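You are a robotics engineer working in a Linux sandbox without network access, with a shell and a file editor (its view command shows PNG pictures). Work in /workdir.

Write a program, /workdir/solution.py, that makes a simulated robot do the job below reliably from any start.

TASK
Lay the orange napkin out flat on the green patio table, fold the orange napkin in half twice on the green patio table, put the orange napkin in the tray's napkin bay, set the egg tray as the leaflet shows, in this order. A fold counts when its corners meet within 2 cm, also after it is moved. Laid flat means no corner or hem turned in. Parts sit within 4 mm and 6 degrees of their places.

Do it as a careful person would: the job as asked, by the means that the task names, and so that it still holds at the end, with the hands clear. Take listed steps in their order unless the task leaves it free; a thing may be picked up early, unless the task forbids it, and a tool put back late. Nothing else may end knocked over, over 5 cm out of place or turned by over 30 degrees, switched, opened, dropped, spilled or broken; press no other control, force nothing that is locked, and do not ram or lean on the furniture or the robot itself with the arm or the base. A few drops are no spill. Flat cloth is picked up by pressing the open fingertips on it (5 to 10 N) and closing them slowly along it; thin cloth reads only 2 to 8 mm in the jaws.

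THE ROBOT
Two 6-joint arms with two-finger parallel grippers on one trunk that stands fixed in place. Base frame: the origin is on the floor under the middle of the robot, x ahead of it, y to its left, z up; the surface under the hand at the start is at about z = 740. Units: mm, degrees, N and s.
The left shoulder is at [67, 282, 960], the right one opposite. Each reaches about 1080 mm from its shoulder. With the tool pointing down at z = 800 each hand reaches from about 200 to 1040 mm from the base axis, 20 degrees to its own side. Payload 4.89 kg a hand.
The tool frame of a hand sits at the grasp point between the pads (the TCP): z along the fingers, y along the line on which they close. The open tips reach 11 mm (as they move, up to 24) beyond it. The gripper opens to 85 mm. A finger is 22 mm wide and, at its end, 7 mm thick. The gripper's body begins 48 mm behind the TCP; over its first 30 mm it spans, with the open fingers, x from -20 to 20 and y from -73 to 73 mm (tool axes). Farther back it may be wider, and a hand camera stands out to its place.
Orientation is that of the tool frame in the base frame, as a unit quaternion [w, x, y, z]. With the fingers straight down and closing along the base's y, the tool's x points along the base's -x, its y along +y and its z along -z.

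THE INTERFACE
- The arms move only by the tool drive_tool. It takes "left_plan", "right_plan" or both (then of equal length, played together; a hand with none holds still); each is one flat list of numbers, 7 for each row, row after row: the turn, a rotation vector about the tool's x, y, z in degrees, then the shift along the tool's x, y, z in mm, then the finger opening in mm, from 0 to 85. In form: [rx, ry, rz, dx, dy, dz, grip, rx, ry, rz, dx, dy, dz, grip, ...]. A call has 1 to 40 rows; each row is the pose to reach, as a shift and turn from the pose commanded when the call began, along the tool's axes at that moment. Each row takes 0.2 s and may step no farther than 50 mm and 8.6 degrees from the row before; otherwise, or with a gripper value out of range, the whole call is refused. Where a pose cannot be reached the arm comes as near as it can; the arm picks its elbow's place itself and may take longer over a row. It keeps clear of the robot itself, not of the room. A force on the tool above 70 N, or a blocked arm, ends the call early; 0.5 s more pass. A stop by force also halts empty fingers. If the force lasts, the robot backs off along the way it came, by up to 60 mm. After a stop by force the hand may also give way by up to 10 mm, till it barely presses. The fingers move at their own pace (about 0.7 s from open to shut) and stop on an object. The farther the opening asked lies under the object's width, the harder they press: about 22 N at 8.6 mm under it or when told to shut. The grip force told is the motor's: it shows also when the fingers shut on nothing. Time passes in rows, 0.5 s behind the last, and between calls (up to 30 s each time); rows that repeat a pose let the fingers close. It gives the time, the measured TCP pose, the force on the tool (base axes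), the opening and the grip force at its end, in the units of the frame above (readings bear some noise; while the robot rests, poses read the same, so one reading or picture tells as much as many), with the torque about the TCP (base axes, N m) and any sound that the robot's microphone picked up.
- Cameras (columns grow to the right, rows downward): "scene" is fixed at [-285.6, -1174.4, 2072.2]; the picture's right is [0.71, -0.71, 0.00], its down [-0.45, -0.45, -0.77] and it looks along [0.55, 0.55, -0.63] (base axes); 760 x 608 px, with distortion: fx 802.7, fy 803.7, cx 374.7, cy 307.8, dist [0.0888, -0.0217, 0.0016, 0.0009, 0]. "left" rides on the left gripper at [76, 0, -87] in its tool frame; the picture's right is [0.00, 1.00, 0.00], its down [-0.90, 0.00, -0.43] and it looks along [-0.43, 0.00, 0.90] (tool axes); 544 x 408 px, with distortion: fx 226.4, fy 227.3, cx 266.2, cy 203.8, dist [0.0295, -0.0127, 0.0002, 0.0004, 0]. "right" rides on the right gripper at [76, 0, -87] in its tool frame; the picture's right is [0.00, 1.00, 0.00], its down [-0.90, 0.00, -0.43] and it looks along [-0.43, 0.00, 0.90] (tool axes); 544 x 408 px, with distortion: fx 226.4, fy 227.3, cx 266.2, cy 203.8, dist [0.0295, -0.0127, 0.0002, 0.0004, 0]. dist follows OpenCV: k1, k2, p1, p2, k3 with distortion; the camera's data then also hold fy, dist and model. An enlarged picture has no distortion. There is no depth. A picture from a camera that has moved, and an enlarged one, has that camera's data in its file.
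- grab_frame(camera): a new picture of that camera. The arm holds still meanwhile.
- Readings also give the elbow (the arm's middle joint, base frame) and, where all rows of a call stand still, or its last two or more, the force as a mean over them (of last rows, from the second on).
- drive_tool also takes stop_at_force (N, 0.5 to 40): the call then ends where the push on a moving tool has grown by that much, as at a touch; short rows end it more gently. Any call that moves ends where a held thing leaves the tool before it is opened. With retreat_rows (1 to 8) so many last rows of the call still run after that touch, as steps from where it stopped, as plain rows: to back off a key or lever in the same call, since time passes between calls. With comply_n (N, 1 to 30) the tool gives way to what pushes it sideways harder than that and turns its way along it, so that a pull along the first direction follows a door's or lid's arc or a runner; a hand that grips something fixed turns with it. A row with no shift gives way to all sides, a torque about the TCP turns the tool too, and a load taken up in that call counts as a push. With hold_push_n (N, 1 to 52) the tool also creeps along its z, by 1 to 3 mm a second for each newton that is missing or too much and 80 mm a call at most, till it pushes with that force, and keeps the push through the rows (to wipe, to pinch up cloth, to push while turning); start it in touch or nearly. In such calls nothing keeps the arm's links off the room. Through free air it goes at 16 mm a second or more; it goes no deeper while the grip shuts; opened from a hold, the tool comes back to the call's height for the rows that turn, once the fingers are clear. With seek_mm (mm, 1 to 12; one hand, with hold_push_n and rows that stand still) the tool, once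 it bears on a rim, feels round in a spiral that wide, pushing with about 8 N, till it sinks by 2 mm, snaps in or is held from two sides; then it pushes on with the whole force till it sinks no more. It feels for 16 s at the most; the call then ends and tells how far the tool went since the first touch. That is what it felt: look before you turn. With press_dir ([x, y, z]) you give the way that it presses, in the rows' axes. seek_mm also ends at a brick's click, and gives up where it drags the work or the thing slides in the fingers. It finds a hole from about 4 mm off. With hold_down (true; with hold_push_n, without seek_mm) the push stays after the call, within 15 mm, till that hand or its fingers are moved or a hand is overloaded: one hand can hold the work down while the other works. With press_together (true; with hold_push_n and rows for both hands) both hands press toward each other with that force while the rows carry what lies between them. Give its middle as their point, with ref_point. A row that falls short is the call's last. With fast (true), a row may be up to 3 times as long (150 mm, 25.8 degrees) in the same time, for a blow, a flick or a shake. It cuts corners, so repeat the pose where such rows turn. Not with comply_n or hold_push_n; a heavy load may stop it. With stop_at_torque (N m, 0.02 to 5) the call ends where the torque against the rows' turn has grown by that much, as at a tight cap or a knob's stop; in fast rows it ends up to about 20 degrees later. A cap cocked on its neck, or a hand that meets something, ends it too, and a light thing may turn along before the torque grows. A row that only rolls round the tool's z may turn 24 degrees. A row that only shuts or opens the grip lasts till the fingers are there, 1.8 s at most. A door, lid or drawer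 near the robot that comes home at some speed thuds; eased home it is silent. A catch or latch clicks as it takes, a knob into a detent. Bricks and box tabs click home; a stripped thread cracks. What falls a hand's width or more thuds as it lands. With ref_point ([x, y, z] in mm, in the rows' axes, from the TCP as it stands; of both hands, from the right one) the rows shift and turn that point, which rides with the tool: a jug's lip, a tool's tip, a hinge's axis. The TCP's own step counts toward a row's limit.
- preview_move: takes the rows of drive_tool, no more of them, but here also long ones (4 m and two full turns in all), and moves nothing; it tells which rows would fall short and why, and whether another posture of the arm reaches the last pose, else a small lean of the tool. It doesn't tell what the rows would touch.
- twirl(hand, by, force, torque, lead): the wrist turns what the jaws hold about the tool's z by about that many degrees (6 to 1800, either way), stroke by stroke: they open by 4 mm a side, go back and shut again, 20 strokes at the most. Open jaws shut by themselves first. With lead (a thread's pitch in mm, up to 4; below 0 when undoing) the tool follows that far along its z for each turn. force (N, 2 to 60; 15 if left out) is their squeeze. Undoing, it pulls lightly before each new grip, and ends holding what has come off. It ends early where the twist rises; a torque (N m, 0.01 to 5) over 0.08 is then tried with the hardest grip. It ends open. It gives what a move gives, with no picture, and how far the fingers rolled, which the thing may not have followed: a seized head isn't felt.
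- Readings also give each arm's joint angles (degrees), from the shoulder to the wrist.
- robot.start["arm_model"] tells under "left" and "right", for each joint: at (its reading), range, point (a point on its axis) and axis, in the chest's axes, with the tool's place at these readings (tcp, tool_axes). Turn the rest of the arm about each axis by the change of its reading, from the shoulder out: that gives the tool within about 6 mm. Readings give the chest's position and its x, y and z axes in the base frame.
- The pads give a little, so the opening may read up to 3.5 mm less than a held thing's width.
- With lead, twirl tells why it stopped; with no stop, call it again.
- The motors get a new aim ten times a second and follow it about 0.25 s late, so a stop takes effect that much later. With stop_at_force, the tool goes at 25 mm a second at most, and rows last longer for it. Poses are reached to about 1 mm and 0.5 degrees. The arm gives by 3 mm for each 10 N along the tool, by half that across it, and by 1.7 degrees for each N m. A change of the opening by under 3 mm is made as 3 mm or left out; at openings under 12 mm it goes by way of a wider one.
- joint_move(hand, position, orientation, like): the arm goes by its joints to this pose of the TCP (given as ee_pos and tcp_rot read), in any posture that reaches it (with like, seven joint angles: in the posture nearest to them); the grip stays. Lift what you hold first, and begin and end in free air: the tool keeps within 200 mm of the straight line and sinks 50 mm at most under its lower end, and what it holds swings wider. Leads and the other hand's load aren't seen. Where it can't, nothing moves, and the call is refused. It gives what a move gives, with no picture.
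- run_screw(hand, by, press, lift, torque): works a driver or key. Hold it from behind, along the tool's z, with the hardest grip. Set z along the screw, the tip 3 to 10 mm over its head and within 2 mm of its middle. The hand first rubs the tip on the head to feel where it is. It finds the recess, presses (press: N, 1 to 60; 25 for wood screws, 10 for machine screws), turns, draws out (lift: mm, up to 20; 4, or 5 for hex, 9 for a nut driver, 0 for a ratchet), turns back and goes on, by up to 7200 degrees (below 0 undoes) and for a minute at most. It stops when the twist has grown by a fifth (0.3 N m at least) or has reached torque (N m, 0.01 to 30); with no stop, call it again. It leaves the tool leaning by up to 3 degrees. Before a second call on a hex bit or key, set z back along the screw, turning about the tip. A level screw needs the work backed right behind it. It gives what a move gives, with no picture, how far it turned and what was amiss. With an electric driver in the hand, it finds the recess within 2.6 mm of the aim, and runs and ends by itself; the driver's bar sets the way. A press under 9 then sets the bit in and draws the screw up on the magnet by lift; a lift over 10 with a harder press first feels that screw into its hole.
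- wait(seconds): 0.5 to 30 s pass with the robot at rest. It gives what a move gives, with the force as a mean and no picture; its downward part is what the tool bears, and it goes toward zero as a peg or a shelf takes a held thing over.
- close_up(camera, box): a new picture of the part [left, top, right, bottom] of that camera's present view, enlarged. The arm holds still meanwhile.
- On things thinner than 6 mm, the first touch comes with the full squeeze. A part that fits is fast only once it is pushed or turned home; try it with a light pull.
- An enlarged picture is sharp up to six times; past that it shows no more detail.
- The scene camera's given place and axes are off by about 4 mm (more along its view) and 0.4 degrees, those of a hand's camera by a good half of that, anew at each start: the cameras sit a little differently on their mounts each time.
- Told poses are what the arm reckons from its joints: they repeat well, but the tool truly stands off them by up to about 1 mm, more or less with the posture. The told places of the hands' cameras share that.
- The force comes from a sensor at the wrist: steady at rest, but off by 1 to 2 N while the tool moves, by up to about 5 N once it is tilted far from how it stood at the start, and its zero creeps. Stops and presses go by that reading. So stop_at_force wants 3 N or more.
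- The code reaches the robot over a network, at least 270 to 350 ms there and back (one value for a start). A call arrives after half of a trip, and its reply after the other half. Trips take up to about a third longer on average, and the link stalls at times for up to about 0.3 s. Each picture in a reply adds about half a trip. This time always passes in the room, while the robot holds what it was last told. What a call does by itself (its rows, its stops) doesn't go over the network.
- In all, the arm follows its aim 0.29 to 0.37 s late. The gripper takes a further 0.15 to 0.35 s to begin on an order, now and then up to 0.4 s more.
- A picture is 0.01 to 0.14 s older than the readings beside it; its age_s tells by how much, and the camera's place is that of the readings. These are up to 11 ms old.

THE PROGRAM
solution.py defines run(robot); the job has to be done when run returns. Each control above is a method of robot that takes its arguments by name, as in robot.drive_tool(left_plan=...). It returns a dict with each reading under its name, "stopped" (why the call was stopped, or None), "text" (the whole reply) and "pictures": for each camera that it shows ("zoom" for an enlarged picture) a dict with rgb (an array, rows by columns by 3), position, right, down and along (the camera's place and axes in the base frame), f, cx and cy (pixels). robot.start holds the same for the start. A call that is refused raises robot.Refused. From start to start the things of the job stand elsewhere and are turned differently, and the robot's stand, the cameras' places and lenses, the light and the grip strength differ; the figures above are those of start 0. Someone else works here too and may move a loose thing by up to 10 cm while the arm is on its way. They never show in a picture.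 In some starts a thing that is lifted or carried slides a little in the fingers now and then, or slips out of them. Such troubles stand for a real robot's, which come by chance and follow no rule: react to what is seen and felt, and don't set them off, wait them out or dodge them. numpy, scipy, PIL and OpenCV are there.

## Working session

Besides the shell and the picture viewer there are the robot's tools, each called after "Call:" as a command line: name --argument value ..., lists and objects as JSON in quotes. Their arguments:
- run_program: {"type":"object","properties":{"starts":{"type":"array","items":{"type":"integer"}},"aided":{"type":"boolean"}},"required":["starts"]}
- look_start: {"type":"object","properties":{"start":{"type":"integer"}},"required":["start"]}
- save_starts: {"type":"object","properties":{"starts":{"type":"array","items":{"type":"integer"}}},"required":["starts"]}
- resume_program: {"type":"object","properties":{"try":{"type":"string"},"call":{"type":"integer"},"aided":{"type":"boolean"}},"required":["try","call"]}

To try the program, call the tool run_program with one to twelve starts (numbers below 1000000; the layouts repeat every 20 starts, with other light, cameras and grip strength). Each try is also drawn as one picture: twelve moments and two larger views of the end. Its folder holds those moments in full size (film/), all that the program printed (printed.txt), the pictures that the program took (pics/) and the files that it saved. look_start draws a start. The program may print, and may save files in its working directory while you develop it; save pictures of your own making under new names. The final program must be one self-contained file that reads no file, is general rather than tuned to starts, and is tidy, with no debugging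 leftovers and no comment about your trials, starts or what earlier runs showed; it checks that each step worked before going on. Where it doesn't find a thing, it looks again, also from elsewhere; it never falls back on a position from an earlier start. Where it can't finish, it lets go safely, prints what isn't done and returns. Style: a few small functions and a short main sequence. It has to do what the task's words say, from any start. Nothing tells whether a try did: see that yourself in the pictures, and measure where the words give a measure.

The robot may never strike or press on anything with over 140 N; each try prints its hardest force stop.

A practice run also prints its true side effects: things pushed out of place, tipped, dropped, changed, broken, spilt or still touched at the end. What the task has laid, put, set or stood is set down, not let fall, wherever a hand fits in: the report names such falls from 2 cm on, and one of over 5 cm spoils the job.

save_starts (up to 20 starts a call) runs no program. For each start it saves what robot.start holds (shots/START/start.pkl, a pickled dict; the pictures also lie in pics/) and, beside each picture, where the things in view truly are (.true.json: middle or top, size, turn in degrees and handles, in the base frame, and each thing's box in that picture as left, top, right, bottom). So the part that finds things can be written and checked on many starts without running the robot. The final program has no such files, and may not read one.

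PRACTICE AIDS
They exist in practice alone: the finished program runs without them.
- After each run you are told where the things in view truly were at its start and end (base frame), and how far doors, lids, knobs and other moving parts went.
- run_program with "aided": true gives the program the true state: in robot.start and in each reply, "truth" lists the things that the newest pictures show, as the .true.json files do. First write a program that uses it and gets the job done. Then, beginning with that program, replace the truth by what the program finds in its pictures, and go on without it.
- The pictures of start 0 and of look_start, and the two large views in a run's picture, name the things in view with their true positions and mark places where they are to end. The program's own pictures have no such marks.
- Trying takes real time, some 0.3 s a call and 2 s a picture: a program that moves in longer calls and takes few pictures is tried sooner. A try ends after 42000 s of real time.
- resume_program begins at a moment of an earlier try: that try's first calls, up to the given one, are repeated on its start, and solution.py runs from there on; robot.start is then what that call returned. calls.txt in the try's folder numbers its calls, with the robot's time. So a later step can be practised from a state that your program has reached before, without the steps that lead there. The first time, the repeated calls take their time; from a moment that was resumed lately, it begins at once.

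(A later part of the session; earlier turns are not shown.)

```bash
cd /workdir && cat src/b_site.py src/c_cloth.py
```

```text
# ---------------------------------------------------------------- the table and the tray

TRAY_HALF = np.array([173.0, 112.0])
TRAY_RIM_Z, INSERT_Z, TRAY_FLOOR_Z = 766.0, 758.0, 746.0
LOOK_Z = 890.0
COLOURS = {  # the height at which a colour mostly shows, the least width of a part of it, and its test
    "blue": (782, 26, lambda m: m.blue - m.red > 0.25),
    "pale": (776, 24, lambda m: (m.red > 0.08) & (m.red < 0.33) & (m.blue > 0.0) & (m.light > -0.03)),
    "dark": (786, 14, lambda m: (m.red > 0.09) & (m.red < 0.3) & (m.blue > 0.06) & (m.light < -0.08)),
    "ochre": (768, 26, lambda m: (m.red - m.blue > 0.4) & (m.red < 0.6) & (m.blue < -0.12) | (m.red > 0.3) & (m.light < -0.9)),
}


class Tray:
    """The tray's middle and axes: the first points from the holes to the bay, the second to the left."""

    def __init__(self, point, turn, offset):
        self.axes = np.array([direction(turn), direction(turn + 90)])
        self.middle = point - np.asarray(offset) @ self.axes
        self.bay = self.spot((61, 0))

    def spot(self, offset):
        return self.middle + np.asarray(offset) @ self.axes

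    def covers(self, xy, margin=0):
        return (np.abs((xy - self.middle) @ self.axes.T) < TRAY_HALF + margin).all(-1)


class Thing:
    """Something small that stands about, as far as an overview tells."""

    def __init__(self, colour, xy):
        self.colour, self.xy, self.floor, self.top = colour, xy, TABLE_Z, TABLE_Z + 57
        self.kind, self.placed, self.likeness = None, False, {}


class Site:
    """What is known of the table: its front edge, the tray, the lane and the spot for the napkin, and the things beside it."""

    def __init__(self, arms):
        self.things = []
        self.tray, self.front = find_tray(arms)
        self.lane = self.tray.middle[1] - 328
        self.spread = np.array([0.88 * self.front + 246, self.lane])

    def survey(self, arms, hand, shift=(0, 0)):
        """Look over one hand's part of the table and note anew what stands there."""
        low, high = np.array([[-20, -640], [520, 230]] if hand == RIGHT else [[-20, -330], [520, 600]]) + [self.front, self.lane]
        target = np.array([self.front + 225, self.lane + (-260 if hand == RIGHT else 160)]) + shift
        arms.bring(hand, look_pose(arms, hand, at(target, TABLE_Z), 560))
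        self.note(arms.picture(hand, box_points((low[0], target[1] - 340), (high[0], target[1] + 340))), low, high)

    def note(self, view, low, high):
        self.things = [thing for thing in self.things if thing.placed]
        self.ground = Map(view, low, high, cell=2.0)
        free = morph(self.ground.table, cv2.MORPH_CLOSE, 5)
        for thing, outline in things_in(view, low, high, self.tray):
            if all(dist(thing.xy, other.xy) > 30 for other in self.things if other.placed):
                self.things.append(thing)
                free |= morph(self.ground.filled(outline), cv2.MORPH_DILATE, 13) & ~self.tray.covers(self.ground.xy)
        self.distance = 2 * cv2.distanceTransform(np.pad(morph(free, cv2.MORPH_CLOSE, 5), 1).astype(np.uint8), cv2.DIST_L2, 5)[1:-1, 1:-1]

    def room(self, xy, but=None):
        """How far a point of the table is from whatever else is there."""
        row, column = np.clip((xy - self.ground.low) / 2, 0, np.array(self.distance.shape) - 1).astype(int)
        return min([self.distance[row, column]] + [dist(xy, thing.xy) - 24 for thing in self.things if thing is not but])

    def highest(self, start, end, but):
        """The top of the highest thing near a straight way."""
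        way = np.linspace(start[:2], end[:2], 30)
        return max([TRAY_RIM_Z] + [t.top for t in self.things if t is not but and np.linalg.norm(way - t.xy, axis=1).min() < 70])

    def free_spot(self, thing, near, room, allowed):
        """The allowed spot with so much room that lies nearest to a point; failing that, a tighter one."""
        spots = [xy for xy in self.ground.xy[::7, ::7].reshape(-1, 2) if allowed(xy)]
        if not spots:
            raise Unfinished("there is no room on the table")
        return min(spots, key=lambda xy: dist(xy, near) + 25 * max(0, room - self.room(xy, thing)))


def things_in(view, low, high, tray):
    """The small coloured things that a view shows on the table or in the tray, each with its outline on the table."""
    for colour, (z, least, test) in COLOURS.items():
        plan = Map(view, low, high, z, 1.5)
        for outline in plan.blobs(morph(test(plan), cv2.MORPH_OPEN, 5), 170):
            middle, short, long, _ = box_of(outline)
            if long > 85 or short < least or not low[0] + 32 < middle[0] < high[0] - 42:
                continue
            inside = plan.filled(outline)
            ring = morph(inside, cv2.MORPH_DILATE, 15) & ~morph(inside, cv2.MORPH_DILATE, 7)
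            if plan.table[ring].mean() > 0.45 or (tray.covers(middle, -10) and colour != "ochre"):
                thing, hollow = Thing(colour, middle), (plan.light[inside] < -0.7).mean()
                thing.likeness = {"egg": short - 37, "salt": 37 - short, "honey": hollow - 0.05, "lid": 0.05 - hollow}
                yield thing, view["position"][:2] + (outline - view["position"][:2]) * (view["position"][2] - TABLE_Z) / (view["position"][2] - z)


def tray_in(view):
    """The tray, found by its dark insert, or None."""
    plan = Map(view, (200, -150), (1100, 750), INSERT_Z, 1.5)
    insert = morph((plan.red > 0.28) & (plan.blue > -0.07) & (plan.light < 0.05), cv2.MORPH_OPEN, 3)
    for outline in plan.blobs(morph(insert, cv2.MORPH_CLOSE, 3), 11000):
        middle, short, long, turn = box_of(outline)
        if abs(short - 122) < 22 and abs(long - 206) < 22:
            return Tray(middle, turn % 180 - 90, (-103, 0))
    return None


def find_tray(arms):
    """The tray, from afar and then from near by, and the x of the table's front edge."""
    for target in ((530, 320), (700, 320), (480, 200), (620, 480)):
        arms.bring(LEFT, look_pose(arms, LEFT, at(target, TABLE_Z), 580))
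        tray = tray_in(arms.picture(LEFT))
        if tray:
            arms.go(LEFT, *look_pose(arms, LEFT, at(tray.spot((-130, 0)), TABLE_Z), 360))
            view = arms.picture(LEFT)
            tray = tray_in(view) or tray
            ground = Map(view, tray.middle - [400, 330], tray.middle - [150, 120])
            rows = morph(ground.table, cv2.MORPH_CLOSE, 9).mean(1) > 0.3
            return tray, ground.xy[np.flatnonzero(~rows).max(initial=0), 0, 0] + 4
    raise Unfinished("the tray is not to be seen")


def look_down(arms, hand, xy, yaw):
    """An enlarged picture from straight above a point, or from as nearly above it as the arm reaches."""
    rotation = tool(yaw)
    position = at(xy - rotation.apply(arms.mount[hand]["position"] - arms.mount_error[hand])[:2], LOOK_Z)
    while spare_reach(hand, position) < 12:
        position -= 10 * at(unit((position - arm_base(hand))[:2]), 0)
    arms.bring(hand, (position, rotation, None if arms.holds(hand) else OPEN))
    return arms.picture(hand, box_points(xy - 55, xy + 55, TABLE_Z + 35))


def calibrate(arms, hand, measure):
    """Measure one spot with the hand turned both ways: half the difference is the camera's offset on its mount."""
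    first, second = measure(90), measure(-90)
    if first is None or second is None or dist(first, second) > 16:
        return False
    arms.mount_error[hand] += tool(90).inv().apply(at((first - second) / 2, 0))
    return True


# ---------------------------------------------------------------- seeing and holding the napkin

NAPKIN = 315.0
PINCHES = {1: (26, 0.0, 7), 2: (29, 1.4, 8), 4: (32, 3.0, 9)}  # layers: bite, drop of the outer fingertip, push
INSET = 16.0


def napkin_in(plan, tray):
    """The napkin's outline on a map, anticlockwise, or None."""
    orange = morph((plan.red > 0.55) & (plan.red - plan.blue > 0.85) & plan.seen, cv2.MORPH_OPEN, 5)
    hem = (plan.red - plan.blue > 0.42) & morph(orange, cv2.MORPH_DILATE, 25) & ~tray.covers(plan.xy, 6)
    outlines = plan.blobs(morph(morph(orange | hem, cv2.MORPH_CLOSE, 11), cv2.MORPH_OPEN, 3), 6000)
    if not outlines:
        return None
    outline = max(outlines, key=area)
    return outline if cv2.contourArea(outline.astype(np.float32), True) > 0 else outline[::-1]


def see_napkin(arms, site):
    """The napkin's outline from above. The right hand looks while the left one holds the napkin."""
    low, high = np.array([site.front - 25, site.lane - 260]), np.array([site.front + 450, site.lane + 220])
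    busy = arms.holds(LEFT)
    for hand, height, wider in ((RIGHT, 520, 0), (RIGHT, 600, 150)) if busy else ((LEFT, 520, 0), (RIGHT, 560, 150), (LEFT, 600, 300)):
        pose = look_pose(arms, hand, at((low + high) / 2 - [40 * busy, 70 * busy], TABLE_Z), height)
        arms.move({hand: pose}) if busy else arms.bring(hand, pose)
        view = arms.picture(hand, box_points(low - wider, high + wider))
        outline = napkin_in(Map(view, low - [35, 70 + wider], high + [70, 110 + wider]), site.tray)
        if outline is not None:
            return outline
    raise Unfinished("the napkin is not to be seen")


def turning(points):
    edges = np.roll(points, -1, 0) - points
    angles = np.degrees(np.arctan2(edges[:, 1], edges[:, 0]))
    return wrapped(angles - np.roll(angles, 1))


class Corner:
    """A corner of an outline: its point, and the directions and lengths of the edges that leave it."""

    def __init__(self, points, i):
        self.point = points[i]
        ends = [points[i - 1], points[(i + 1) % len(points)]]
        self.edges = [unit(end - self.point) for end in ends]
        self.lengths = [dist(end, self.point) for end in ends]
        self.angle = 180 - turning(points)[i]
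        self.out = unit(self.normal(0) + self.normal(1))
        self.square = math.exp(-((self.angle - 90) / 18) ** 2) * min(1, min(self.lengths) / 60)

    def normal(self, k):
        """The outward normal of edge k."""
        return across(self.edges[k]) * (-1 if k else 1)

    def on_edge(self, k, distance):
        return self.point + distance * self.edges[k], self.normal(k)


def corners_of(outline):
    """The outline's outward corners, without those at which it hardly bends."""
    points = cv2.approxPolyDP(outline.astype(np.float32), 4.0, True)[:, 0].astype(float)
    while len(points) > 4 and np.abs(turning(points)).min() < 20:
        points = np.delete(points, np.abs(turning(points)).argmin(), 0)
    return [corner for corner in (Corner(points, i) for i in range(len(points))) if corner.angle < 165]


class Sheet:
    """An outline taken as a rectangle: its axes, its sizes along them and its corners, keyed by their signs along the axes."""

    def __init__(self, outline):
        ahead = direction((box_of(outline)[3] + 45) % 90 - 45)
        self.outline, self.axes = outline, np.array([ahead, across(ahead)])
        local = outline @ self.axes.T
        low, high = local.min(0), local.max(0)
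        self.size, self.middle, self.area = high - low, (low + high) / 2 @ self.axes, area(outline)
        self.corners, self.gap = {}, 0.0
        for signs in itertools.product((-1, 1), repeat=2):
            gaps = np.linalg.norm(local - np.where(np.array(signs) > 0, high, low), axis=1)
            self.corners[signs] = ((local[gaps < gaps.min() + 35] * signs).max(0) * signs) @ self.axes
            self.gap = max(self.gap, gaps.min())
        log('   sheet', rnd(self.size), 'area', round(self.area / NAPKIN ** 2, 3), 'gap', round(self.gap), 'turn', round(heading(ahead)), [rnd(c) for c in self.corners.values()])

    def measures(self, size, within):
        """Whether it is a whole rectangle of this size."""
        return np.abs(self.size - size).max() < within and self.gap < 1.4 * within and self.area > np.prod(np.array(size) - 0.6 * within)

    def spot(self, signs, axis, inset=INSET):
        """A point near a corner, on the edge that faces along an axis, and that edge's outward normal."""
        return self.corners[signs] - inset * signs[1 - axis] * self.axes[1 - axis], signs[axis] * self.axes[axis]


def pinch(arms, grips, layers=1):
    """For {hand: (point on the edge, outward normal, yaw)}: pin the cloth with one fingertip and draw the other up to it.
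    The tool leans just so far that the outer finger skims the table and catches the lowest layer."""
    bite, drop, push = PINCHES[layers]

    def pose(hand, width, height):
        point, normal, yaw = grips[hand]
        slope = drop / (max(width, 8) + 7)
        tip = at(point - (bite - width / 2) * normal, TABLE_Z + height + slope * (width / 2 + 7))
        return by_tip(tip, leaning(yaw, -math.degrees(slope) * normal), width, width)
    opening = bite + 10
    arms.move(*({h: pose(h, opening, height) for h in grips} for height in (130, 36)))
    if len(grips) > 1:
        arms.move({h: pose(h, opening, 8) for h in grips}, step=5, stop_at_force=5)
    for hand in grips:
        arms.go(hand, *pose(hand, opening, -6), step=4, stop_at_force=3.5)
    floor = {h: arms.position(h)[2] - pose(h, opening, 0)[0][2] for h in grips}
    if max(floor.values()) > 16:
        return False
    arms.play({h: [pose(h, w, floor[h]) for w in (*np.linspace(opening, 0, 9)[1:], 0)] for h in grips}, hold_push_n=push)
    arms.move({h: (arms.position(h) + 0.5 * UP, None, None) for h in grips}, rest=2)
    return all(map(arms.holds, grips))


def let_go(arms, site):
    """Free the hands. What still hangs from them is first laid down on the table."""
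    def release(hands):
        if hands:
            arms.move({h: (None, None, 40) for h in hands}, {h: (at(arms.position(h), max(arms.position(h)[2], LOOK_Z)), None, None) for h in hands}, step=30)
            arms.move({h: park_pose(h) for h in hands})
    hanging = [h for h in HANDS if arms.holds(h) and arms.position(h)[2] > TABLE_Z + 60]
    release([h for h in HANDS if h not in hanging and arms.grip[h] < 50])
    if hanging:
        arms.move(*({h: (np.array([site.front + x, site.lane + 130 * SIDE[h] * (len(hanging) - 1), z]), None, None) for h in hanging}
                    for x, z in ((110, 1130), (130, 1000), (270, TABLE_Z + 50))), step=30)
    release(hanging)


# ---------------------------------------------------------------- laying the napkin flat

def take_corner(arms, site, outline, hint):
    """With the left hand, pinch the tip of the napkin that looks most like one of its own corners."""
    def merit(corner):
        near = 0 if hint is None else math.exp(-dist(corner.point, hint) / 30)
        awkward = spare_reach(LEFT, at(corner.point, 880)) < 5 or site.tray.covers(corner.point, 30) or corner.point[0] < site.front + 5
        return corner.square + near + (180 - corner.angle + dist(corner.point, outline.mean(0))) / 300 - 5 * awkward
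    if site.tray.covers(outline.mean(0)):
        return pinch(arms, {LEFT: (outline.mean(0) + [0, 13], direction(90), 0)})
    corner = max(corners_of(outline), key=merit)
    return pinch(arms, {LEFT: (corner.point, corner.out, closing_yaw(corner.out, 0))})


def lay_tail(arms, site, yaw):
    """Hang the napkin from the left hand and draw it out to the left, so that its farthest corner trails. Gives that corner."""
    def pose(out, height, lean):
        return {LEFT: by_tip(np.array([site.front + 125, site.lane + out, TABLE_Z + height]), tool(yaw, lean, -90))}
    arms.move({LEFT: (arms.position(LEFT) + 60 * UP, None, None), RIGHT: park_pose(RIGHT)}, pose(20, 400, 35), pose(-20, 500, 50), step=35)
    arms.move(pose(-170, 500, 55), step=25, rest=4)
    arms.move(pose(-150, 460, 55), pose(110, 290, 45), pose(330, 120, 35), step=25)
    return min(corners_of(see_napkin(arms, site)), key=lambda c: c.point[1]) if arms.holds(LEFT) else None


def lay_across(arms, site, rotations, span, beyond):
    """Hang the napkin between both hands, draw it taut and drag it over the table's front edge to so far beyond its spot."""
    def poses(x, z, width):
        middle = site.lane - max(width - 290, 0) / 2
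        return {h: (np.array([x, middle + SIDE[h] * width / 2, z]), rotations[h], None) for h in HANDS}
    front, end = site.front, site.spread[0] + beyond
    arms.move({h: (arms.position(h) + 60 * UP, None, None) for h in HANDS}, poses(front + 110, 1090, span - 25), step=35)
    if not all(map(arms.holds, HANDS)):
        return False
    taut = arms.move(poses(front + 110, 1090, span + 14), step=4, stop_at_force=3)
    span = dist(arms.position(LEFT), arms.position(RIGHT)) - (6 if taut else 10)
    if all(map(arms.holds, HANDS)):
        path = ((front - 45, 1085), (front - 45, 960), (front + 20, 840), (end - 60, 800), (end, TABLE_Z + 32))
        arms.move(*(poses(x, z, span) for x, z in path), step=28)
    return all(map(arms.holds, HANDS))


def slide_off(arms, hands):
    """Open the hands that hold the far hem low over the table and draw them on, so that the hem falls flat."""
    arms.move(*({h: (arms.position(h) + [ahead, 0, up], None, 30) for h in hands} for ahead, up in ((0, 0), (30, 6), (36, 100))), step=30)


def spread_from_corner(arms, site):
    """With one corner in the left hand, find its neighbour and lay the napkin out by the two. Gives a corner that it saw."""
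    for yaw in (0, -125):
        tail = lay_tail(arms, site, yaw)
        if tail is None:
            return None
        log('   tail', rnd(tail.point), round(tail.angle), rnd(tail.lengths), round(dist(tail.point, arms.position(LEFT))))
        if abs(tail.angle - 90) < 30:
            break
    if dist(tail.point, arms.position(LEFT)) < 335 or abs(tail.angle - 90) > 30:
        return tail.point
    far = int(tail.edges[1][0] > tail.edges[0][0])
    point, normal = tail.on_edge(far, min(75, tail.lengths[far] - 5))
    helper = closing_yaw(normal, 0)
    if not pinch(arms, {RIGHT: (point, normal, helper)}):
        return tail.point
    if not lay_across(arms, site, {LEFT: tool(yaw, 30, -90), RIGHT: tool(helper, 20, 90)}, 350, 90):
        return None
    slide_off(arms, [RIGHT])
    corner = min(corners_of(see_napkin(arms, site)), key=lambda c: c.point[0])
    log('   neighbour', rnd(corner.point), round(corner.angle), rnd(corner.lengths), round(dist(corner.point, arms.position(LEFT))))
    point, normal = corner.on_edge(int(corner.edges[1][1] > corner.edges[0][1]), INSET)
    if not pinch(arms, {RIGHT: (point, normal, closing_yaw(normal, 45))}):
        return corner.point
    if lay_across(arms, site, {LEFT: tool(-90 if yaw else 90, 30, -90), RIGHT: tool(90)}, 272, 130):
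        slide_off(arms, HANDS)
    return None


def spread_by_hem(arms, site, outline):
    """If the napkin's near hem shows whole, lay it out by the two corners of that hem. Gives whether it shows."""
    near = sorted(corners_of(outline), key=lambda c: c.point[0])[:2]
    if abs(dist(near[0].point, near[1].point) - NAPKIN) > 14 or min(c.square for c in near) < 0.6:
        return False
    left, right = sorted(near, key=lambda c: -c.point[1])
    along = unit(left.point - right.point)
    grips = {h: (c.point - SIDE[h] * INSET * along, across(along), closing_yaw(across(along), -90 * SIDE[h]))
             for h, c in ((LEFT, left), (RIGHT, right))}
    if pinch(arms, grips) and lay_across(arms, site, {h: tool(-90 * SIDE[h]) for h in HANDS}, 282, 130):
        slide_off(arms, HANDS)
    return True


def smooth_corners(arms, sheet):
    """Stroke the two far corners outward with shut fingertips."""
    def poses(short, height):
        spots = {h: sheet.spot((-1, SIDE[h]), 0, 13)[0] + (NAPKIN - short) * sheet.axes[0] for h in HANDS}
        return {h: by_tip(at(spots[h], TABLE_Z + height), tool(heading(sheet.axes[0]) - 90 * SIDE[h]), 0) for h in HANDS}
    arms.move(poses(54, 130), poses(54, 12))
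    arms.move(poses(48, 7), poses(26, 5), poses(16, 3), poses(13, 0.5), step=5, rest=2)
    arms.move(poses(13, 130))


def flatten(arms, site):
    """Lay the napkin out flat in its lane. Gives the sheet."""
    hint = None
    for _ in range(12):
        let_go(arms, site)
        sheet = Sheet(see_napkin(arms, site))
        if sheet.measures((NAPKIN - 10, NAPKIN), 24) and dist(sheet.middle, site.spread) < 32:
            smooth_corners(arms, sheet)
            sheet = Sheet(see_napkin(arms, site))
            if sheet.measures((NAPKIN, NAPKIN), 12):
                return sheet
        if not spread_by_hem(arms, site, sheet.outline):
            hint = spread_from_corner(arms, site) if take_corner(arms, site, sheet.outline, hint) else None
    raise Unfinished("the napkin does not lie flat")
```

```bash
cd /workdir && cat src/a_base.py
```

```text
"""Lay the napkin flat, fold it twice, put it in the tray's bay and set the egg tray."""
import itertools
import math

import cv2
import numpy as np
from scipy.optimize import least_squares
from scipy.spatial.transform import Rotation

LEFT, RIGHT = "left", "right"
HANDS = (LEFT, RIGHT)
SIDE = {LEFT: 1, RIGHT: -1}
OTHER = {LEFT: RIGHT, RIGHT: LEFT}
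TABLE_Z = 740.0
OPEN = 85.0
CRAMPED = 640.0  # with more reach than this to spare, an arm is folded up as far as it goes
UP = np.array([0.0, 0.0, 1.0])
EDGE_SAMPLES = 90


class Unfinished(Exception):
    """A step of the job could not be done."""


# ---------------------------------------------------------------- geometry

def unit(v):
    return np.asarray(v, float) / max(np.linalg.norm(v), 1e-9)


def heading(v):
    return math.degrees(math.atan2(v[1], v[0]))


def direction(degrees):
    return np.array([math.cos(math.radians(degrees)), math.sin(math.radians(degrees))])


def across(v):
    return np.array([-v[1], v[0]])


def at(xy, z):
    return np.array([xy[0], xy[1], z], float)


def dist(a, b):
    return float(np.linalg.norm(np.asarray(a, float)[:2] - np.asarray(b, float)[:2]))


def tool(yaw=0.0, lean=0.0, toward=0.0):
    """Fingers down, then leaning their tips toward a heading. At yaw 0 they close along y, with the camera behind."""
    tilt = Rotation.from_rotvec(at(lean * direction(toward - 90), 0), degrees=True)
    return tilt * Rotation.from_euler("z", yaw, degrees=True) * Rotation.from_quat([0, 1, 0, 0])


def leaning(yaw, lean):
    """The same, with the lean as a level vector in degrees."""
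    return tool(yaw, float(np.linalg.norm(lean)), heading(lean))


def wrapped(degrees):
    return (degrees + 180) % 360 - 180


def closing_yaw(line, near):
    """The yaw nearest to `near` at which the fingers close along `line`."""
    return (heading(line) - near) % 180 - 90 + near


def tip_length(opening):
    """How far the fingertips stand beyond the TCP."""
    return math.sqrt(57.15 ** 2 - (opening / 2 - 5.5) ** 2) - 32.5


def by_tip(tip, rotation, grip=None, opening=0.0):
    """The pose that brings the fingertips to a point."""
    return tip - tip_length(opening) * rotation.apply(UP), rotation, grip


def arm_base(hand):
    return np.array([60.0, 420.0 * SIDE[hand], 960.0])


def spare_reach(hand, position, rotation=None):
    """By how many mm the arm could stretch beyond this pose."""
    fingers = -UP if rotation is None else rotation.apply(UP)
    wrist = np.asarray(position, float) - 242 * fingers - arm_base(hand)
    radius = max(np.linalg.norm(wrist[:2]), 140.0)
    out = at(direction(heading(wrist) + SIDE[hand] * math.degrees(math.asin(130 / radius))), 0)
    forward = unit(np.cross(np.cross(out, UP), fingers))
    return 812 - math.hypot((wrist - 100 * forward) @ out, (wrist - 100 * forward)[2])


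# ---------------------------------------------------------------- motion

class Arms:
    """Moves the hands through poses in the base frame and keeps the newest readings."""

    def __init__(self, robot):
        self.robot = robot
        self.reading = robot.start
        self.grip = {h: 0.0 if self.reading[h + "_grasp_force"] > 3 else min(OPEN, self.width(h)) for h in HANDS}
        self.mount = {h: mount_of(robot.start, h) for h in HANDS}
        self.mount_error = {h: np.zeros(3) for h in HANDS}
        self.green = {h: table_colour(robot.start["pictures"][h]["rgb"]) for h in HANDS}

    def position(self, hand):
        return np.array(self.reading[hand + "_ee_pos"], float)

    def rotation(self, hand):
        return Rotation.from_quat(np.roll(self.reading[hand + "_tcp_rot"], -1))

    def width(self, hand):
        return self.reading[hand + "_width"]

    def holds(self, hand):
        return self.grip[hand] < self.width(hand) - 0.6

    def force(self, hand):
        return np.array(self.reading[hand + "_contact_force"], float)

    def move(self, *stops, step=45.0, rest=0, **options):
        """Go through stops {hand: (position, rotation, grip)}, None keeping a value. Tells why it stopped early."""
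        hands = [h for h in HANDS if any(h in stop for stop in stops)]
        now = {h: (self.position(h), self.rotation(h), self.grip[h]) for h in hands}
        rows = {h: [] for h in hands}
        for stop in stops:
            aim = {h: [old if new is None else new for new, old in zip(stop.get(h, now[h]), now[h])] for h in hands}
            turn = {h: self._turn(now[h][1], aim[h][1]) for h in hands}
            count = math.ceil(max(max(np.linalg.norm(aim[h][0] - now[h][0]) / step, turn[h][1] / 7.5, 1) for h in hands))
            for h, k in itertools.product(hands, range(1, count + 1)):
                a = k / count
                rows[h].append((now[h][0] + a * (aim[h][0] - now[h][0]), turn[h][0](a), now[h][2] + a * (aim[h][2] - now[h][2])))
            now = aim
        return self.play({h: r + r[-1:] * rest for h, r in rows.items()}, **options)

    @staticmethod
    def _turn(start, end):
        """A blend of two orientations whose yaw never passes the wrist's end stop, and its length in degrees."""
        def split(rotation):
            lean = Rotation.align_vectors([rotation.apply(UP)], [-UP])[0]
            return np.array([*lean.as_rotvec(degrees=True)[:2], heading(-(lean.inv() * rotation).apply([1, 0, 0]))])
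        a, b = split(start), split(end)

        def blend(t):
            x, y, yaw = a + t * (b - a)
            return Rotation.from_rotvec([x, y, 0], degrees=True) * tool(yaw)
        steps = [(blend(t / 8).inv() * blend((t + 1) / 8)).magnitude() for t in range(8)]
        return blend, math.degrees(8 * max(steps))

    def play(self, rows, **options):
        """Drive the rows {hand: [(position, rotation, grip), ...]} as they are."""
        for first in range(0, len(next(iter(rows.values()))), 40):
            plans = {}
            for hand, poses in rows.items():
                origin, back = self.position(hand), self.rotation(hand).inv()
                if first and np.linalg.norm(poses[first - 1][0] - origin) > 4:
                    return "fell short"
                plans[hand + "_plan"] = [float(v) for p, r, g in poses[first:first + 40]
                                         for v in (*(back * r).as_rotvec(degrees=True), *back.apply(p - origin), np.clip(g, 0, OPEN))]
            self.reading = self.robot.drive_tool(**plans, **options)
            for hand in rows:
                self.grip[hand] = plans[hand + "_plan"][-1]
            if self.reading["stopped"]:
                return self.reading["stopped"]
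        return None

    def go(self, hand, position=None, rotation=None, grip=None, **options):
        return self.move({hand: (position, rotation, grip)}, **options)

    def bring(self, hand, pose):
        """Move one hand to a pose while the other makes way."""
        return self.move({hand: pose, OTHER[hand]: park_pose(OTHER[hand])})

    def picture(self, hand, points=None):
        """A picture from a hand's camera, enlarged round the points if any are given."""
        rotation = self.rotation(hand)
        if points is None:
            view = self.robot.grab_frame(camera=hand)["pictures"][hand]
        else:
            size = np.array(self.mount[hand]["rgb"].shape[1::-1])
            pixels = project(self.mount[hand], rotation.inv().apply(points - self.position(hand)))
            low, high = np.clip(pixels.min(0), 0, size - 20), np.clip(pixels.max(0), 20, size)
            view = self.robot.close_up(camera=hand, box=[int(v) for v in (*low, *np.maximum(high, low + 20))])["pictures"]["zoom"]
        return {**view, "position": view["position"] - rotation.apply(self.mount_error[hand]), "green": self.green[hand]}


# ---------------------------------------------------------------- pictures

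def mount_of(reading, hand):
    """A hand camera's data in the frame of its tool."""
    view = reading["pictures"][hand]
    back = Rotation.from_quat(np.roll(reading[hand + "_tcp_rot"], -1)).inv()
    axes = {key: back.apply(np.array(view[key])) for key in ("right", "down", "along")}
    return {**view, **axes, "position": back.apply(view["position"] - np.array(reading[hand + "_ee_pos"]))}


def project(view, points):
    """The pixels at which points of the base frame show."""
    offset = np.asarray(points, float) - view["position"]
    depth = np.maximum(offset @ view["along"], 1.0)
    x, y = np.clip(offset @ view["right"] / depth, -1.7, 1.7), np.clip(offset @ view["down"] / depth, -1.7, 1.7)
    if view.get("dist") is not None:
        k1, k2, p1, p2, k3 = view["dist"]
        r = x * x + y * y
        gain = 1 + r * (k1 + r * (k2 + r * k3))
        x, y = x * gain + 2 * p1 * x * y + p2 * (r + 2 * x * x), y * gain + p1 * (r + 2 * y * y) + 2 * p2 * x * y
    return np.stack([view["f"] * x + view["cx"], view.get("fy", view["f"]) * y + view["cy"]], -1)


def shades(rgb):
    """Red over green, blue over green and green itself, as logarithms."""
    red, green, blue = np.moveaxis(np.log(cv2.GaussianBlur(rgb.astype(np.float32), (0, 0), 0.7) + 4), -1, 0)
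    return np.dstack([red - green, blue - green, green])


def table_colour(rgb):
    """The shades of the green table in a picture, which take in the camera's colour cast."""
    pixels = shades(rgb).reshape(-1, 3)
    return np.median(pixels[(pixels[:, 0] < -0.07) & (pixels[:, 1] < 0.05) & (pixels[:, 2] > 3.8)], axis=0)


class Map:
    """A picture laid onto a level plane, rows along x and columns along y, its shades measured from the table's."""

    def __init__(self, view, low, high, z=TABLE_Z, cell=1.0):
        self.low, self.cell = np.array(low[:2], float), cell
        self.xy = np.stack(np.meshgrid(*(np.arange(low[i], high[i], cell) for i in (0, 1)), indexing="ij"), -1)
        pixels = project(view, np.dstack([self.xy, np.full(self.xy.shape[:2], z)])).astype(np.float32)
        self.seen = ((pixels > 1) & (pixels < np.array(view["rgb"].shape[1::-1]) - 2)).all(-1)
        self.red, self.blue, self.light = np.moveaxis(cv2.remap(shades(view["rgb"]), pixels, None, cv2.INTER_LINEAR) - view["green"], -1, 0)
        self.table = self.seen & (np.hypot(self.red, self.blue) < 0.12)
        if self.table.mean() > 0.1:
            self.light -= np.median(self.light[self.table])

    def outline(self, mask):
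        contours = cv2.findContours(mask.astype(np.uint8), cv2.RETR_EXTERNAL, cv2.CHAIN_APPROX_NONE)[0]
        return self.low + self.cell * max(contours, key=cv2.contourArea)[:, 0, ::-1]

    def filled(self, outline):
        cells = np.round(16 * (outline - self.low)[:, ::-1] / self.cell).astype(np.int32)
        return cv2.fillPoly(np.zeros(self.seen.shape, np.uint8), [cells], 1, shift=4) > 0

    def blobs(self, mask, least):
        """The outlines of the mask's pieces that cover at least so many square millimetres."""
        contours = cv2.findContours((mask & self.seen).astype(np.uint8), cv2.RETR_EXTERNAL, cv2.CHAIN_APPROX_NONE)[0]
        return [self.low + self.cell * c[::-1, 0, ::-1] for c in contours if cv2.contourArea(c) * self.cell ** 2 > least]


def area(outline):
    return cv2.contourArea(outline.astype(np.float32))


def box_of(outline):
    """The middle of the smallest rectangle round an outline, its short and long side, and the long side's heading."""
    middle, (first, second), turn = cv2.minAreaRect(outline.astype(np.float32))
    return np.array(middle), min(first, second), max(first, second), turn + (90 if second > first else 0)


def morph(mask, operation, size):
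    disc = cv2.getStructuringElement(cv2.MORPH_ELLIPSE, (size, size))
    return cv2.morphologyEx(mask.astype(np.uint8), operation, disc) > 0


def best_blob(mask, weight):
    """The connected piece of the mask that gathers the most weight, or None."""
    count, labels = cv2.connectedComponents(mask.astype(np.uint8))
    sums = np.bincount(labels.ravel(), (weight * mask).ravel(), count)
    return labels == sums.argmax() if sums.max() > 0 else None


def look_pose(arms, hand, target, height, yaw=0.0):
    """A pose in reach from which the camera has the target in the part of its view that the fingers leave free."""
    mount = arms.mount[hand]
    free = unit(mount["along"] - 0.3 * mount["down"])
    upright = tool(yaw, math.degrees(math.atan2(free[0], free[2])), yaw)
    for pull in range(0, 400, 20):
        eye = at(target[:2] + pull * unit(arm_base(hand)[:2] - target[:2]), target[2] + height)
        rotation = Rotation.align_vectors([unit(target - eye)], [upright.apply(free)])[0] * upright
        position = eye - rotation.apply(mount["position"])
        if spare_reach(hand, position, rotation) > 20:
            break
    return position, rotation, OPEN


def park_pose(hand):
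    return np.array([430.0, 480.0 * SIDE[hand], 1060.0]), tool(), OPEN


def box_points(low, high, z=TABLE_Z):
    return np.array([[x, y, z] for x in (low[0], high[0]) for y in (low[1], high[1])])


def hull_of(view, points):
    """The corners of a convex body's outline in a picture, with the outward normals and lengths of its sides."""
    pixels = project(view, points)
    corners = pixels[cv2.convexHull(pixels.astype(np.float32), returnPoints=False)[:, 0]]
    sides = np.roll(corners, -1, 0) - corners
    lengths = np.linalg.norm(sides, axis=1)
    return corners, sides[:, ::-1] * [1, -1] / np.maximum(lengths, 1e-9)[:, None], lengths


def edges_near(view, image, points, span):
    """The sharpest changes of colour within a span of pixels of a convex body's outline, all round it."""
    corners, normals, lengths = hull_of(view, points)
    run = np.r_[0, lengths.cumsum()]
    places = np.linspace(0, run[-1], EDGE_SAMPLES, endpoint=False)
    spots = np.stack([np.interp(places, run, np.r_[c, c[0]]) for c in corners.T], -1)
    offsets = np.arange(-span - 1, span + 1.01, 0.25)[:, None]
    lines = spots[:, None] + offsets * normals[np.searchsorted(run, places, "right") - 1, None]
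    colours = cv2.remap(image, lines.astype(np.float32), None, cv2.INTER_CUBIC, borderMode=cv2.BORDER_REPLICATE)
    steps = np.linalg.norm(colours[:, 8:] - colours[:, :-8], axis=2)
    best = (steps * np.linspace(1, 2, steps.shape[1])).argmax(1)
    return lines[np.arange(len(lines)), best + 4][(steps.max(1) > 5) & (best > 0) & (best < steps.shape[1] - 1)]


def fit(view, body, start, spans):
    """The values for which body(values) has its outline on the picture's edges, and the share of the outline that has."""
    image = cv2.GaussianBlur(view["rgb"].astype(np.float32), (0, 0), 1.2)
    values = start = np.array(start, float)
    scale = view["f"] / np.linalg.norm(body(values).mean(0) - view["position"])
    for span in spans:
        edges = edges_near(view, image, body(values), span * scale)

        def misses(trial):
            corners, normals, _ = hull_of(view, body(trial))
            return np.r_[((edges[:, None] - corners) * normals).sum(-1).max(1) / scale, 0.05 * (trial - start)]
        result = least_squares(misses, values, bounds=(start - 28, start + 28), loss="cauchy", f_scale=0.2 * span, max_nfev=12)
        values = result.x
    return values, np.sum(np.abs(result.fun[:len(edges)]) < 0.4 * spans[-1]) / EDGE_SAMPLES
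```

```bash
cd /workdir && cat src/d_fold.py src/f_main.py src/dev.py e12.py
```

```text
# ---------------------------------------------------------------- folding the napkin

FLAP = 12.0
HALF = NAPKIN / 2
FOLD_TOLERANCE = 14.0
ATTEMPTS = 4


def turn_over(arms, grips, targets, splay, height):
    """Carry a pinched edge in an arc to its targets, the fingers leaning with the cloth, and leave it there."""
    def pose(hand, degrees, lean):
        point, normal, yaw = grips[hand]
        start, end = point - 24 * normal, targets[hand] + FLAP * normal
        cos, sin = direction(degrees)
        tip = at((start + end) / 2 + cos * (start - end) / 2, TABLE_Z + height + 0.22 * dist(start, end) * (1 - abs(cos) + sin))
        return by_tip(tip, leaning(yaw, splay[hand] + lean * np.clip((degrees - 45) / 105, 0, 1) * normal))
    leans = {h: next((lean for lean in (36, 30, 24) if spare_reach(h, *pose(h, 180, lean)[:2]) < CRAMPED), 18) for h in grips}
    arms.move(*({h: pose(h, degrees, leans[h]) for h in grips} for degrees in range(15, 181, 15)), step=20, rest=1)
    if all(map(arms.holds, grips)):
        slip_off(arms, grips)


def slip_off(arms, hands, opening=14):
    """Open the fingers a little and draw them off the cloth along their length."""
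    SNAP(arms)
    arms.move({h: (None, None, opening) for h in hands})
    back = {h: arms.position(h) - 30 * arms.rotation(h).apply(UP) - 5 * UP for h in hands}
    arms.move(*({h: (back[h] + rise * UP, None, None) for h in hands} for rise in (0, 40, 90)), step=20)


def first_fold(arms, sheet):
    """Bring the far hem onto the near one."""
    grips = {h: (*sheet.spot((1, SIDE[h]), 0), closing_yaw(sheet.axes[0], -90 * SIDE[h])) for h in HANDS}
    if pinch(arms, grips):
        turn_over(arms, grips, {h: sheet.spot((-1, SIDE[h]), 0)[0] for h in HANDS}, {h: np.zeros(2) for h in HANDS}, 10)


def second_fold(arms, sheet):
    """Bring the left end onto the right one. The hand at the near corner leans back to make room for the other."""
    near = RIGHT if sheet.middle[1] > 105 else LEFT
    far, yaw = OTHER[near], closing_yaw(sheet.axes[1], 0)
    rows, splay = {near: -1, far: 1}, {near: 26 * sheet.axes[0], far: np.zeros(2)}
    grips = {h: (*sheet.spot((rows[h], 1), 1), yaw) for h in HANDS}
    arms.go(far, *park_pose(far))
    if not pinch(arms, {near: grips[near]}, 2):
        return
    tip = at(grips[near][0] - 27 * grips[near][1], TABLE_Z + 10)
    arms.move({near: by_tip(tip, tool(yaw))}, {near: by_tip(tip, leaning(yaw, splay[near]))})
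    if pinch(arms, {far: grips[far]}, 2):
        turn_over(arms, grips, {h: sheet.spot((rows[h], -1), 1)[0] for h in HANDS}, splay, 13)


def carry_to_bay(arms, sheet, tray, signs, axis, lay):
    """Hang the folded napkin from the left hand and lay it into the bay."""
    if all(signs):
        point, normal = sheet.spot(signs, axis, 18)
    else:
        normal = np.array(signs) @ sheet.axes
        point = sheet.middle + normal * sheet.size[axis] / 2
    arm = point - FLAP * normal - sheet.middle
    turn = wrapped(lay + heading(tray.axes[0]) - heading(arm))
    turn = 90 * round(turn / 90) + heading(tray.axes[0]) - heading(sheet.axes[0])
    yaw = closing_yaw(normal, -turn / 2 - 20)
    if not pinch(arms, {LEFT: (point, normal, yaw)}, 4):
        return
    out, length = direction(heading(arm) + turn), 2 * np.linalg.norm(arm) + 10
    end = tray.bay + np.linalg.norm(arm) * out

    def pose(xy, height, turned, lean):
        return {LEFT: by_tip(at(xy, TABLE_Z + height), leaning(yaw + turned, -lean * out))}
    start = arms.position(LEFT)[:2]
    arms.move(pose(start, 30, 0, 0), pose(start + 0.3 * arm, length + 45, 0, 0), pose(end - (length + DRAG) * out, length + 45, turn, 10), step=25, rest=3)
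    if arms.holds(LEFT):
        SNAP(arms)
        arms.move(*(pose(end - back * out, height, turn, lean) for back, height, lean in
                    ((length + DRAG - 10, length + 10, 10), (0.6 * length, 0.55 * length, 18), (25, 42, 25), (0, 22, 25))), step=18, rest=1)
        slip_off(arms, [LEFT], 20)


def see_bay(arms, tray):
    """The napkin in the bay as a sheet, or None."""
    arms.bring(LEFT, look_pose(arms, LEFT, at(tray.bay, TRAY_FLOOR_Z), 380))
    outline = napkin_in(Map(arms.picture(LEFT, box_points(tray.bay - 150, tray.bay + 150)), tray.bay - 150, tray.bay + 150, TRAY_FLOOR_Z + 3), tray)
    return None if outline is None else Sheet(outline)


def try_fold(arms, site, fold, sheet, size):
    """Make a fold, again if the sheet was left as it lay. Gives the folded sheet, or None if it is not of that size."""
    for _ in range(3):
        fold(arms, sheet)
        let_go(arms, site)
        before, sheet = sheet, Sheet(see_napkin(arms, site))
        if sheet.measures(size, FOLD_TOLERANCE):
            return sheet
        if not sheet.measures(before.size, FOLD_TOLERANCE) or dist(sheet.middle, before.middle) > 30:
            break
    return None


def stow_napkin(arms, site):
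    """Lay the napkin flat, fold it twice and put it into the bay, beginning anew when a step goes wrong."""
    for _ in range(ATTEMPTS):
        sheet = flatten(arms, site)
        sheet = try_fold(arms, site, first_fold, sheet, (HALF, NAPKIN))
        sheet = sheet and try_fold(arms, site, second_fold, sheet, (HALF, HALF))
        if sheet:
            carry_to_bay(arms, sheet, site.tray, *CARRY)
            let_go(arms, site)
            sheet = see_bay(arms, site.tray)
            if sheet:
                return
    raise Unfinished("the napkin is not folded and in its bay")


# ---------------------------------------------------------------- the job

def leave(arms, site):
    """Set down whatever is still held and take the hands away."""
    for hand in HANDS:
        if arms.holds(hand) and arms.width(hand) > 10:
            arms.go(hand, at(arms.position(hand), TABLE_Z + 20), step=4, stop_at_force=3)
            withdraw(arms, hand, arms.width(hand) + 15)
    if site:
        let_go(arms, site)
    arms.move({h: park_pose(h) for h in HANDS})


def run(robot):
    arms, site = Arms(robot), None
    try:
        site = Site(arms)
        calibrate_left(arms, site)
        clear_lane(arms, site)
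        stow_napkin(arms, site)
        set_tray(arms, site)
    except (Unfinished, robot.Refused) as trouble:
        print("Not finished:", trouble)
    leave(arms, site)


# ================= DEV
import time as _t, pickle as _pk
_LOG = open('log.txt', 'a')
def log(*a): print(*a, file=_LOG, flush=True)
def truth(rep, name): return [t for t in rep.get('truth', []) if t['name'] == name]
def rnd(v, n=0): return np.round(np.array(v, float), n).tolist() if n else np.round(np.array(v, float)).astype(int).tolist()
class Spy:
    def __init__(s, r):
        s.r = r; s.start = dict(r.start); s.Refused = r.Refused; s.n = 0; s.limit = 1e9; s.t0 = _t.time(); s.last_truth = r.start; s.now = r.start
        if 'left_ee_pos' not in s.start: s.start.update({k: v for k, v in s.wait(seconds=0.5).items() if k != 'pictures'})
        if not all(c in (s.start.get('pictures') or {}) for c in ('left', 'right', 'scene')):
            pics = {}; tr = []
            for c in ('left', 'right', 'scene'):
                rep = s.grab_frame(camera=c); pics[c] = rep['pictures'][c]; tr += rep.get('truth') or []
            s.start['pictures'] = pics; s.start['truth'] = tr
    def __getattr__(s, name):
        def call(**kw):
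            if _t.time() - s.t0 > s.limit: s.limit = 1e9; raise Unfinished('dev time limit')
            rep = getattr(s.r, name)(**kw); s.n += 1
            import sys
            f = sys._getframe(1); names = []
            while f and len(names) < 2:
                if f.f_code.co_name not in ('play', 'move', 'go', 'picture', 'wrap', '<lambda>'): names.append(f.f_code.co_name)
                f = f.f_back
            if 'time' in rep:
                s.now = rep
                hs = [h for h in HANDS if h + '_plan' in kw] or HANDS
                log(f"#{s.n} {names[0]} t={rep['time']} r={_t.time()-s.t0:.0f}", *[f"{h[0].upper()}{rnd(rep[h+'_ee_pos'],1)} F{rnd(rep[h+'_contact_force'],1)} w{rep[h+'_width']} g{rep[h+'_grasp_force']}" for h in hs], ('STOP ' + rep['stopped'][:100].replace('the force on the tool changed by as much as was asked','touch').split('; the comm')[0].split('; the c')[0]) if rep['stopped'] else '',
                    *[l[:200] for l in rep['text'].split('\n') if not any(l.startswith(k) for k in ('time', 'left_', 'right_', 'chest', 'left joints', 'right joints', 'stopped'))])
            else:
                nap = truth(rep, 'orange napkin'); s.last_truth = rep
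                log(f"#{s.n} {names[0]} {name}", *([rnd(nap[0]['own_corners']), nap[0]['lies_open'], nap[0]['top_z']] if nap else []))
                for k, p in rep['pictures'].items():
                    near = [(t['name'], rnd(t['centre']), t.get('tilt'), t.get('yaw')) for t in rep.get('truth') or [] if 'tilt' in t and dist(t['centre'], p['position']) < 60]
                    if near and p['position'][2] < 1050: log('   TRUE', *near)
                    d = {a: b for a, b in p.items() if a != 'rgb'}; d['truth'] = rep.get('truth'); d['who'] = names; d['green'] = table_colour(s.start['pictures'][kw['camera']]['rgb']) if 'green' not in s.start and kw['camera'] in (s.start.get('pictures') or {}) else None; d['cam'] = kw.get('camera'); d['tcp'] = {h: (s.now[h + '_ee_pos'], s.now[h + '_tcp_rot']) for h in HANDS}
                    d['png'] = cv2.imencode('.png', np.ascontiguousarray(p['rgb'][..., ::-1]))[1].tobytes()
                    _pk.dump(d, open(f'v{s.n:03d}.pkl', 'wb'))
            return rep
        return call
def true_T(rep):
    for name, key, off in (('green patio table', 'top', (0, 0)), ('egg tray', 'centre', (-142, 338)), ("tray's napkin bay", 'top', (-81, 338))):
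        if truth(rep, name): return np.array([*(np.array(truth(rep, name)[0][key][:2]) - off), 740.0])
SIG={(661.4, 318.4, 1016.4): 0, (642.9, 143.5, 979.0): 1, (655.6, 328.9, 1056.8): 2, (672.7, 306.1, 1072.4): 3, (613.9, 310.4, 990.2): 4, (543.1, 138.9, 1015.9): 5, (552.1, 95.3, 1077.9): 6, (627.2, 311.7, 995.7): 7, (541.4, 351.0, 1037.6): 8, (686.5, 239.6, 998.1): 9, (615.8, 383.3, 997.6): 10, (530.6, 181.1, 1079.8): 11, (676.9, 254.5, 1052.2): 12, (554.4, 79.7, 1001.2): 13, (550.3, 231.7, 1052.6): 14, (576.0, 162.8, 1059.8): 15, (561.5, 323.3, 1031.6): 16, (645.3, 361.6, 1061.3): 17, (696.1, 243.6, 979.9): 18, (671.6, 174.3, 1019.0): 19}
DRAG=50; ATTEMPTS=2; FOLD_TOLERANCE=24.
def SNAP(arms):
    arms.robot.grab_frame(camera='scene')
_slip=slip_off
def run(robot):
    global CARRY
    s=SIG[min(SIG,key=lambda k:np.linalg.norm(np.array(k)-robot.start['left_ee_pos']))]
    CARRY=(((0,1),1,0),((-1,-1),0,-135),((-1,0),0,180),((1,1),1,45))[{1:0,3:0,11:0,6:1,5:1,8:1,4:2,7:2,15:2,9:3,14:3,17:3}[s]]
    robot=Spy(robot); arms=Arms(robot); T=true_T(robot.start); site=None
    log('start',s,T,CARRY)
    def guarded(name,f,limit):
        robot.limit=_t.time()-robot.t0+limit
        try: f(); print(name,'ok',end='; ')
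        except Unfinished as e: log('UNFINISHED',e); print(name,e,end='; ')
        except Exception:
            import traceback; log(traceback.format_exc()); print(name,'crash',end='; ')
        robot.limit=1e9
    site=Site(arms); log('site',rnd(site.tray.middle-T[:2],1),heading(site.tray.axes[0]),site.front-T[0])
    guarded('clear',lambda:(calibrate_left(arms,site),clear_lane(arms,site)),1200); log('cal',arms.mount_error)
    guarded('napkin',lambda:stow_napkin(arms,site),3900); leave(arms,site)
    guarded('tray',lambda:set_tray(arms,site),2400); leave(arms,site)
    c=site.tray.spot((-60,0))
    arms.bring(LEFT,(at(c+[-110,0],960),tool(0,20,0),OPEN)); arms.picture(LEFT,np.array([at(c+[x,y],z) for x in (-100,200) for y in (-120,120) for z in (720,850)]))
    log('END',[(t['name'],rnd(np.array(t['centre'])-at(T[:2]+[-142,338],0)),t['tilt']) for t in robot.last_truth.get('truth') or [] if 'tilt' in t])
```

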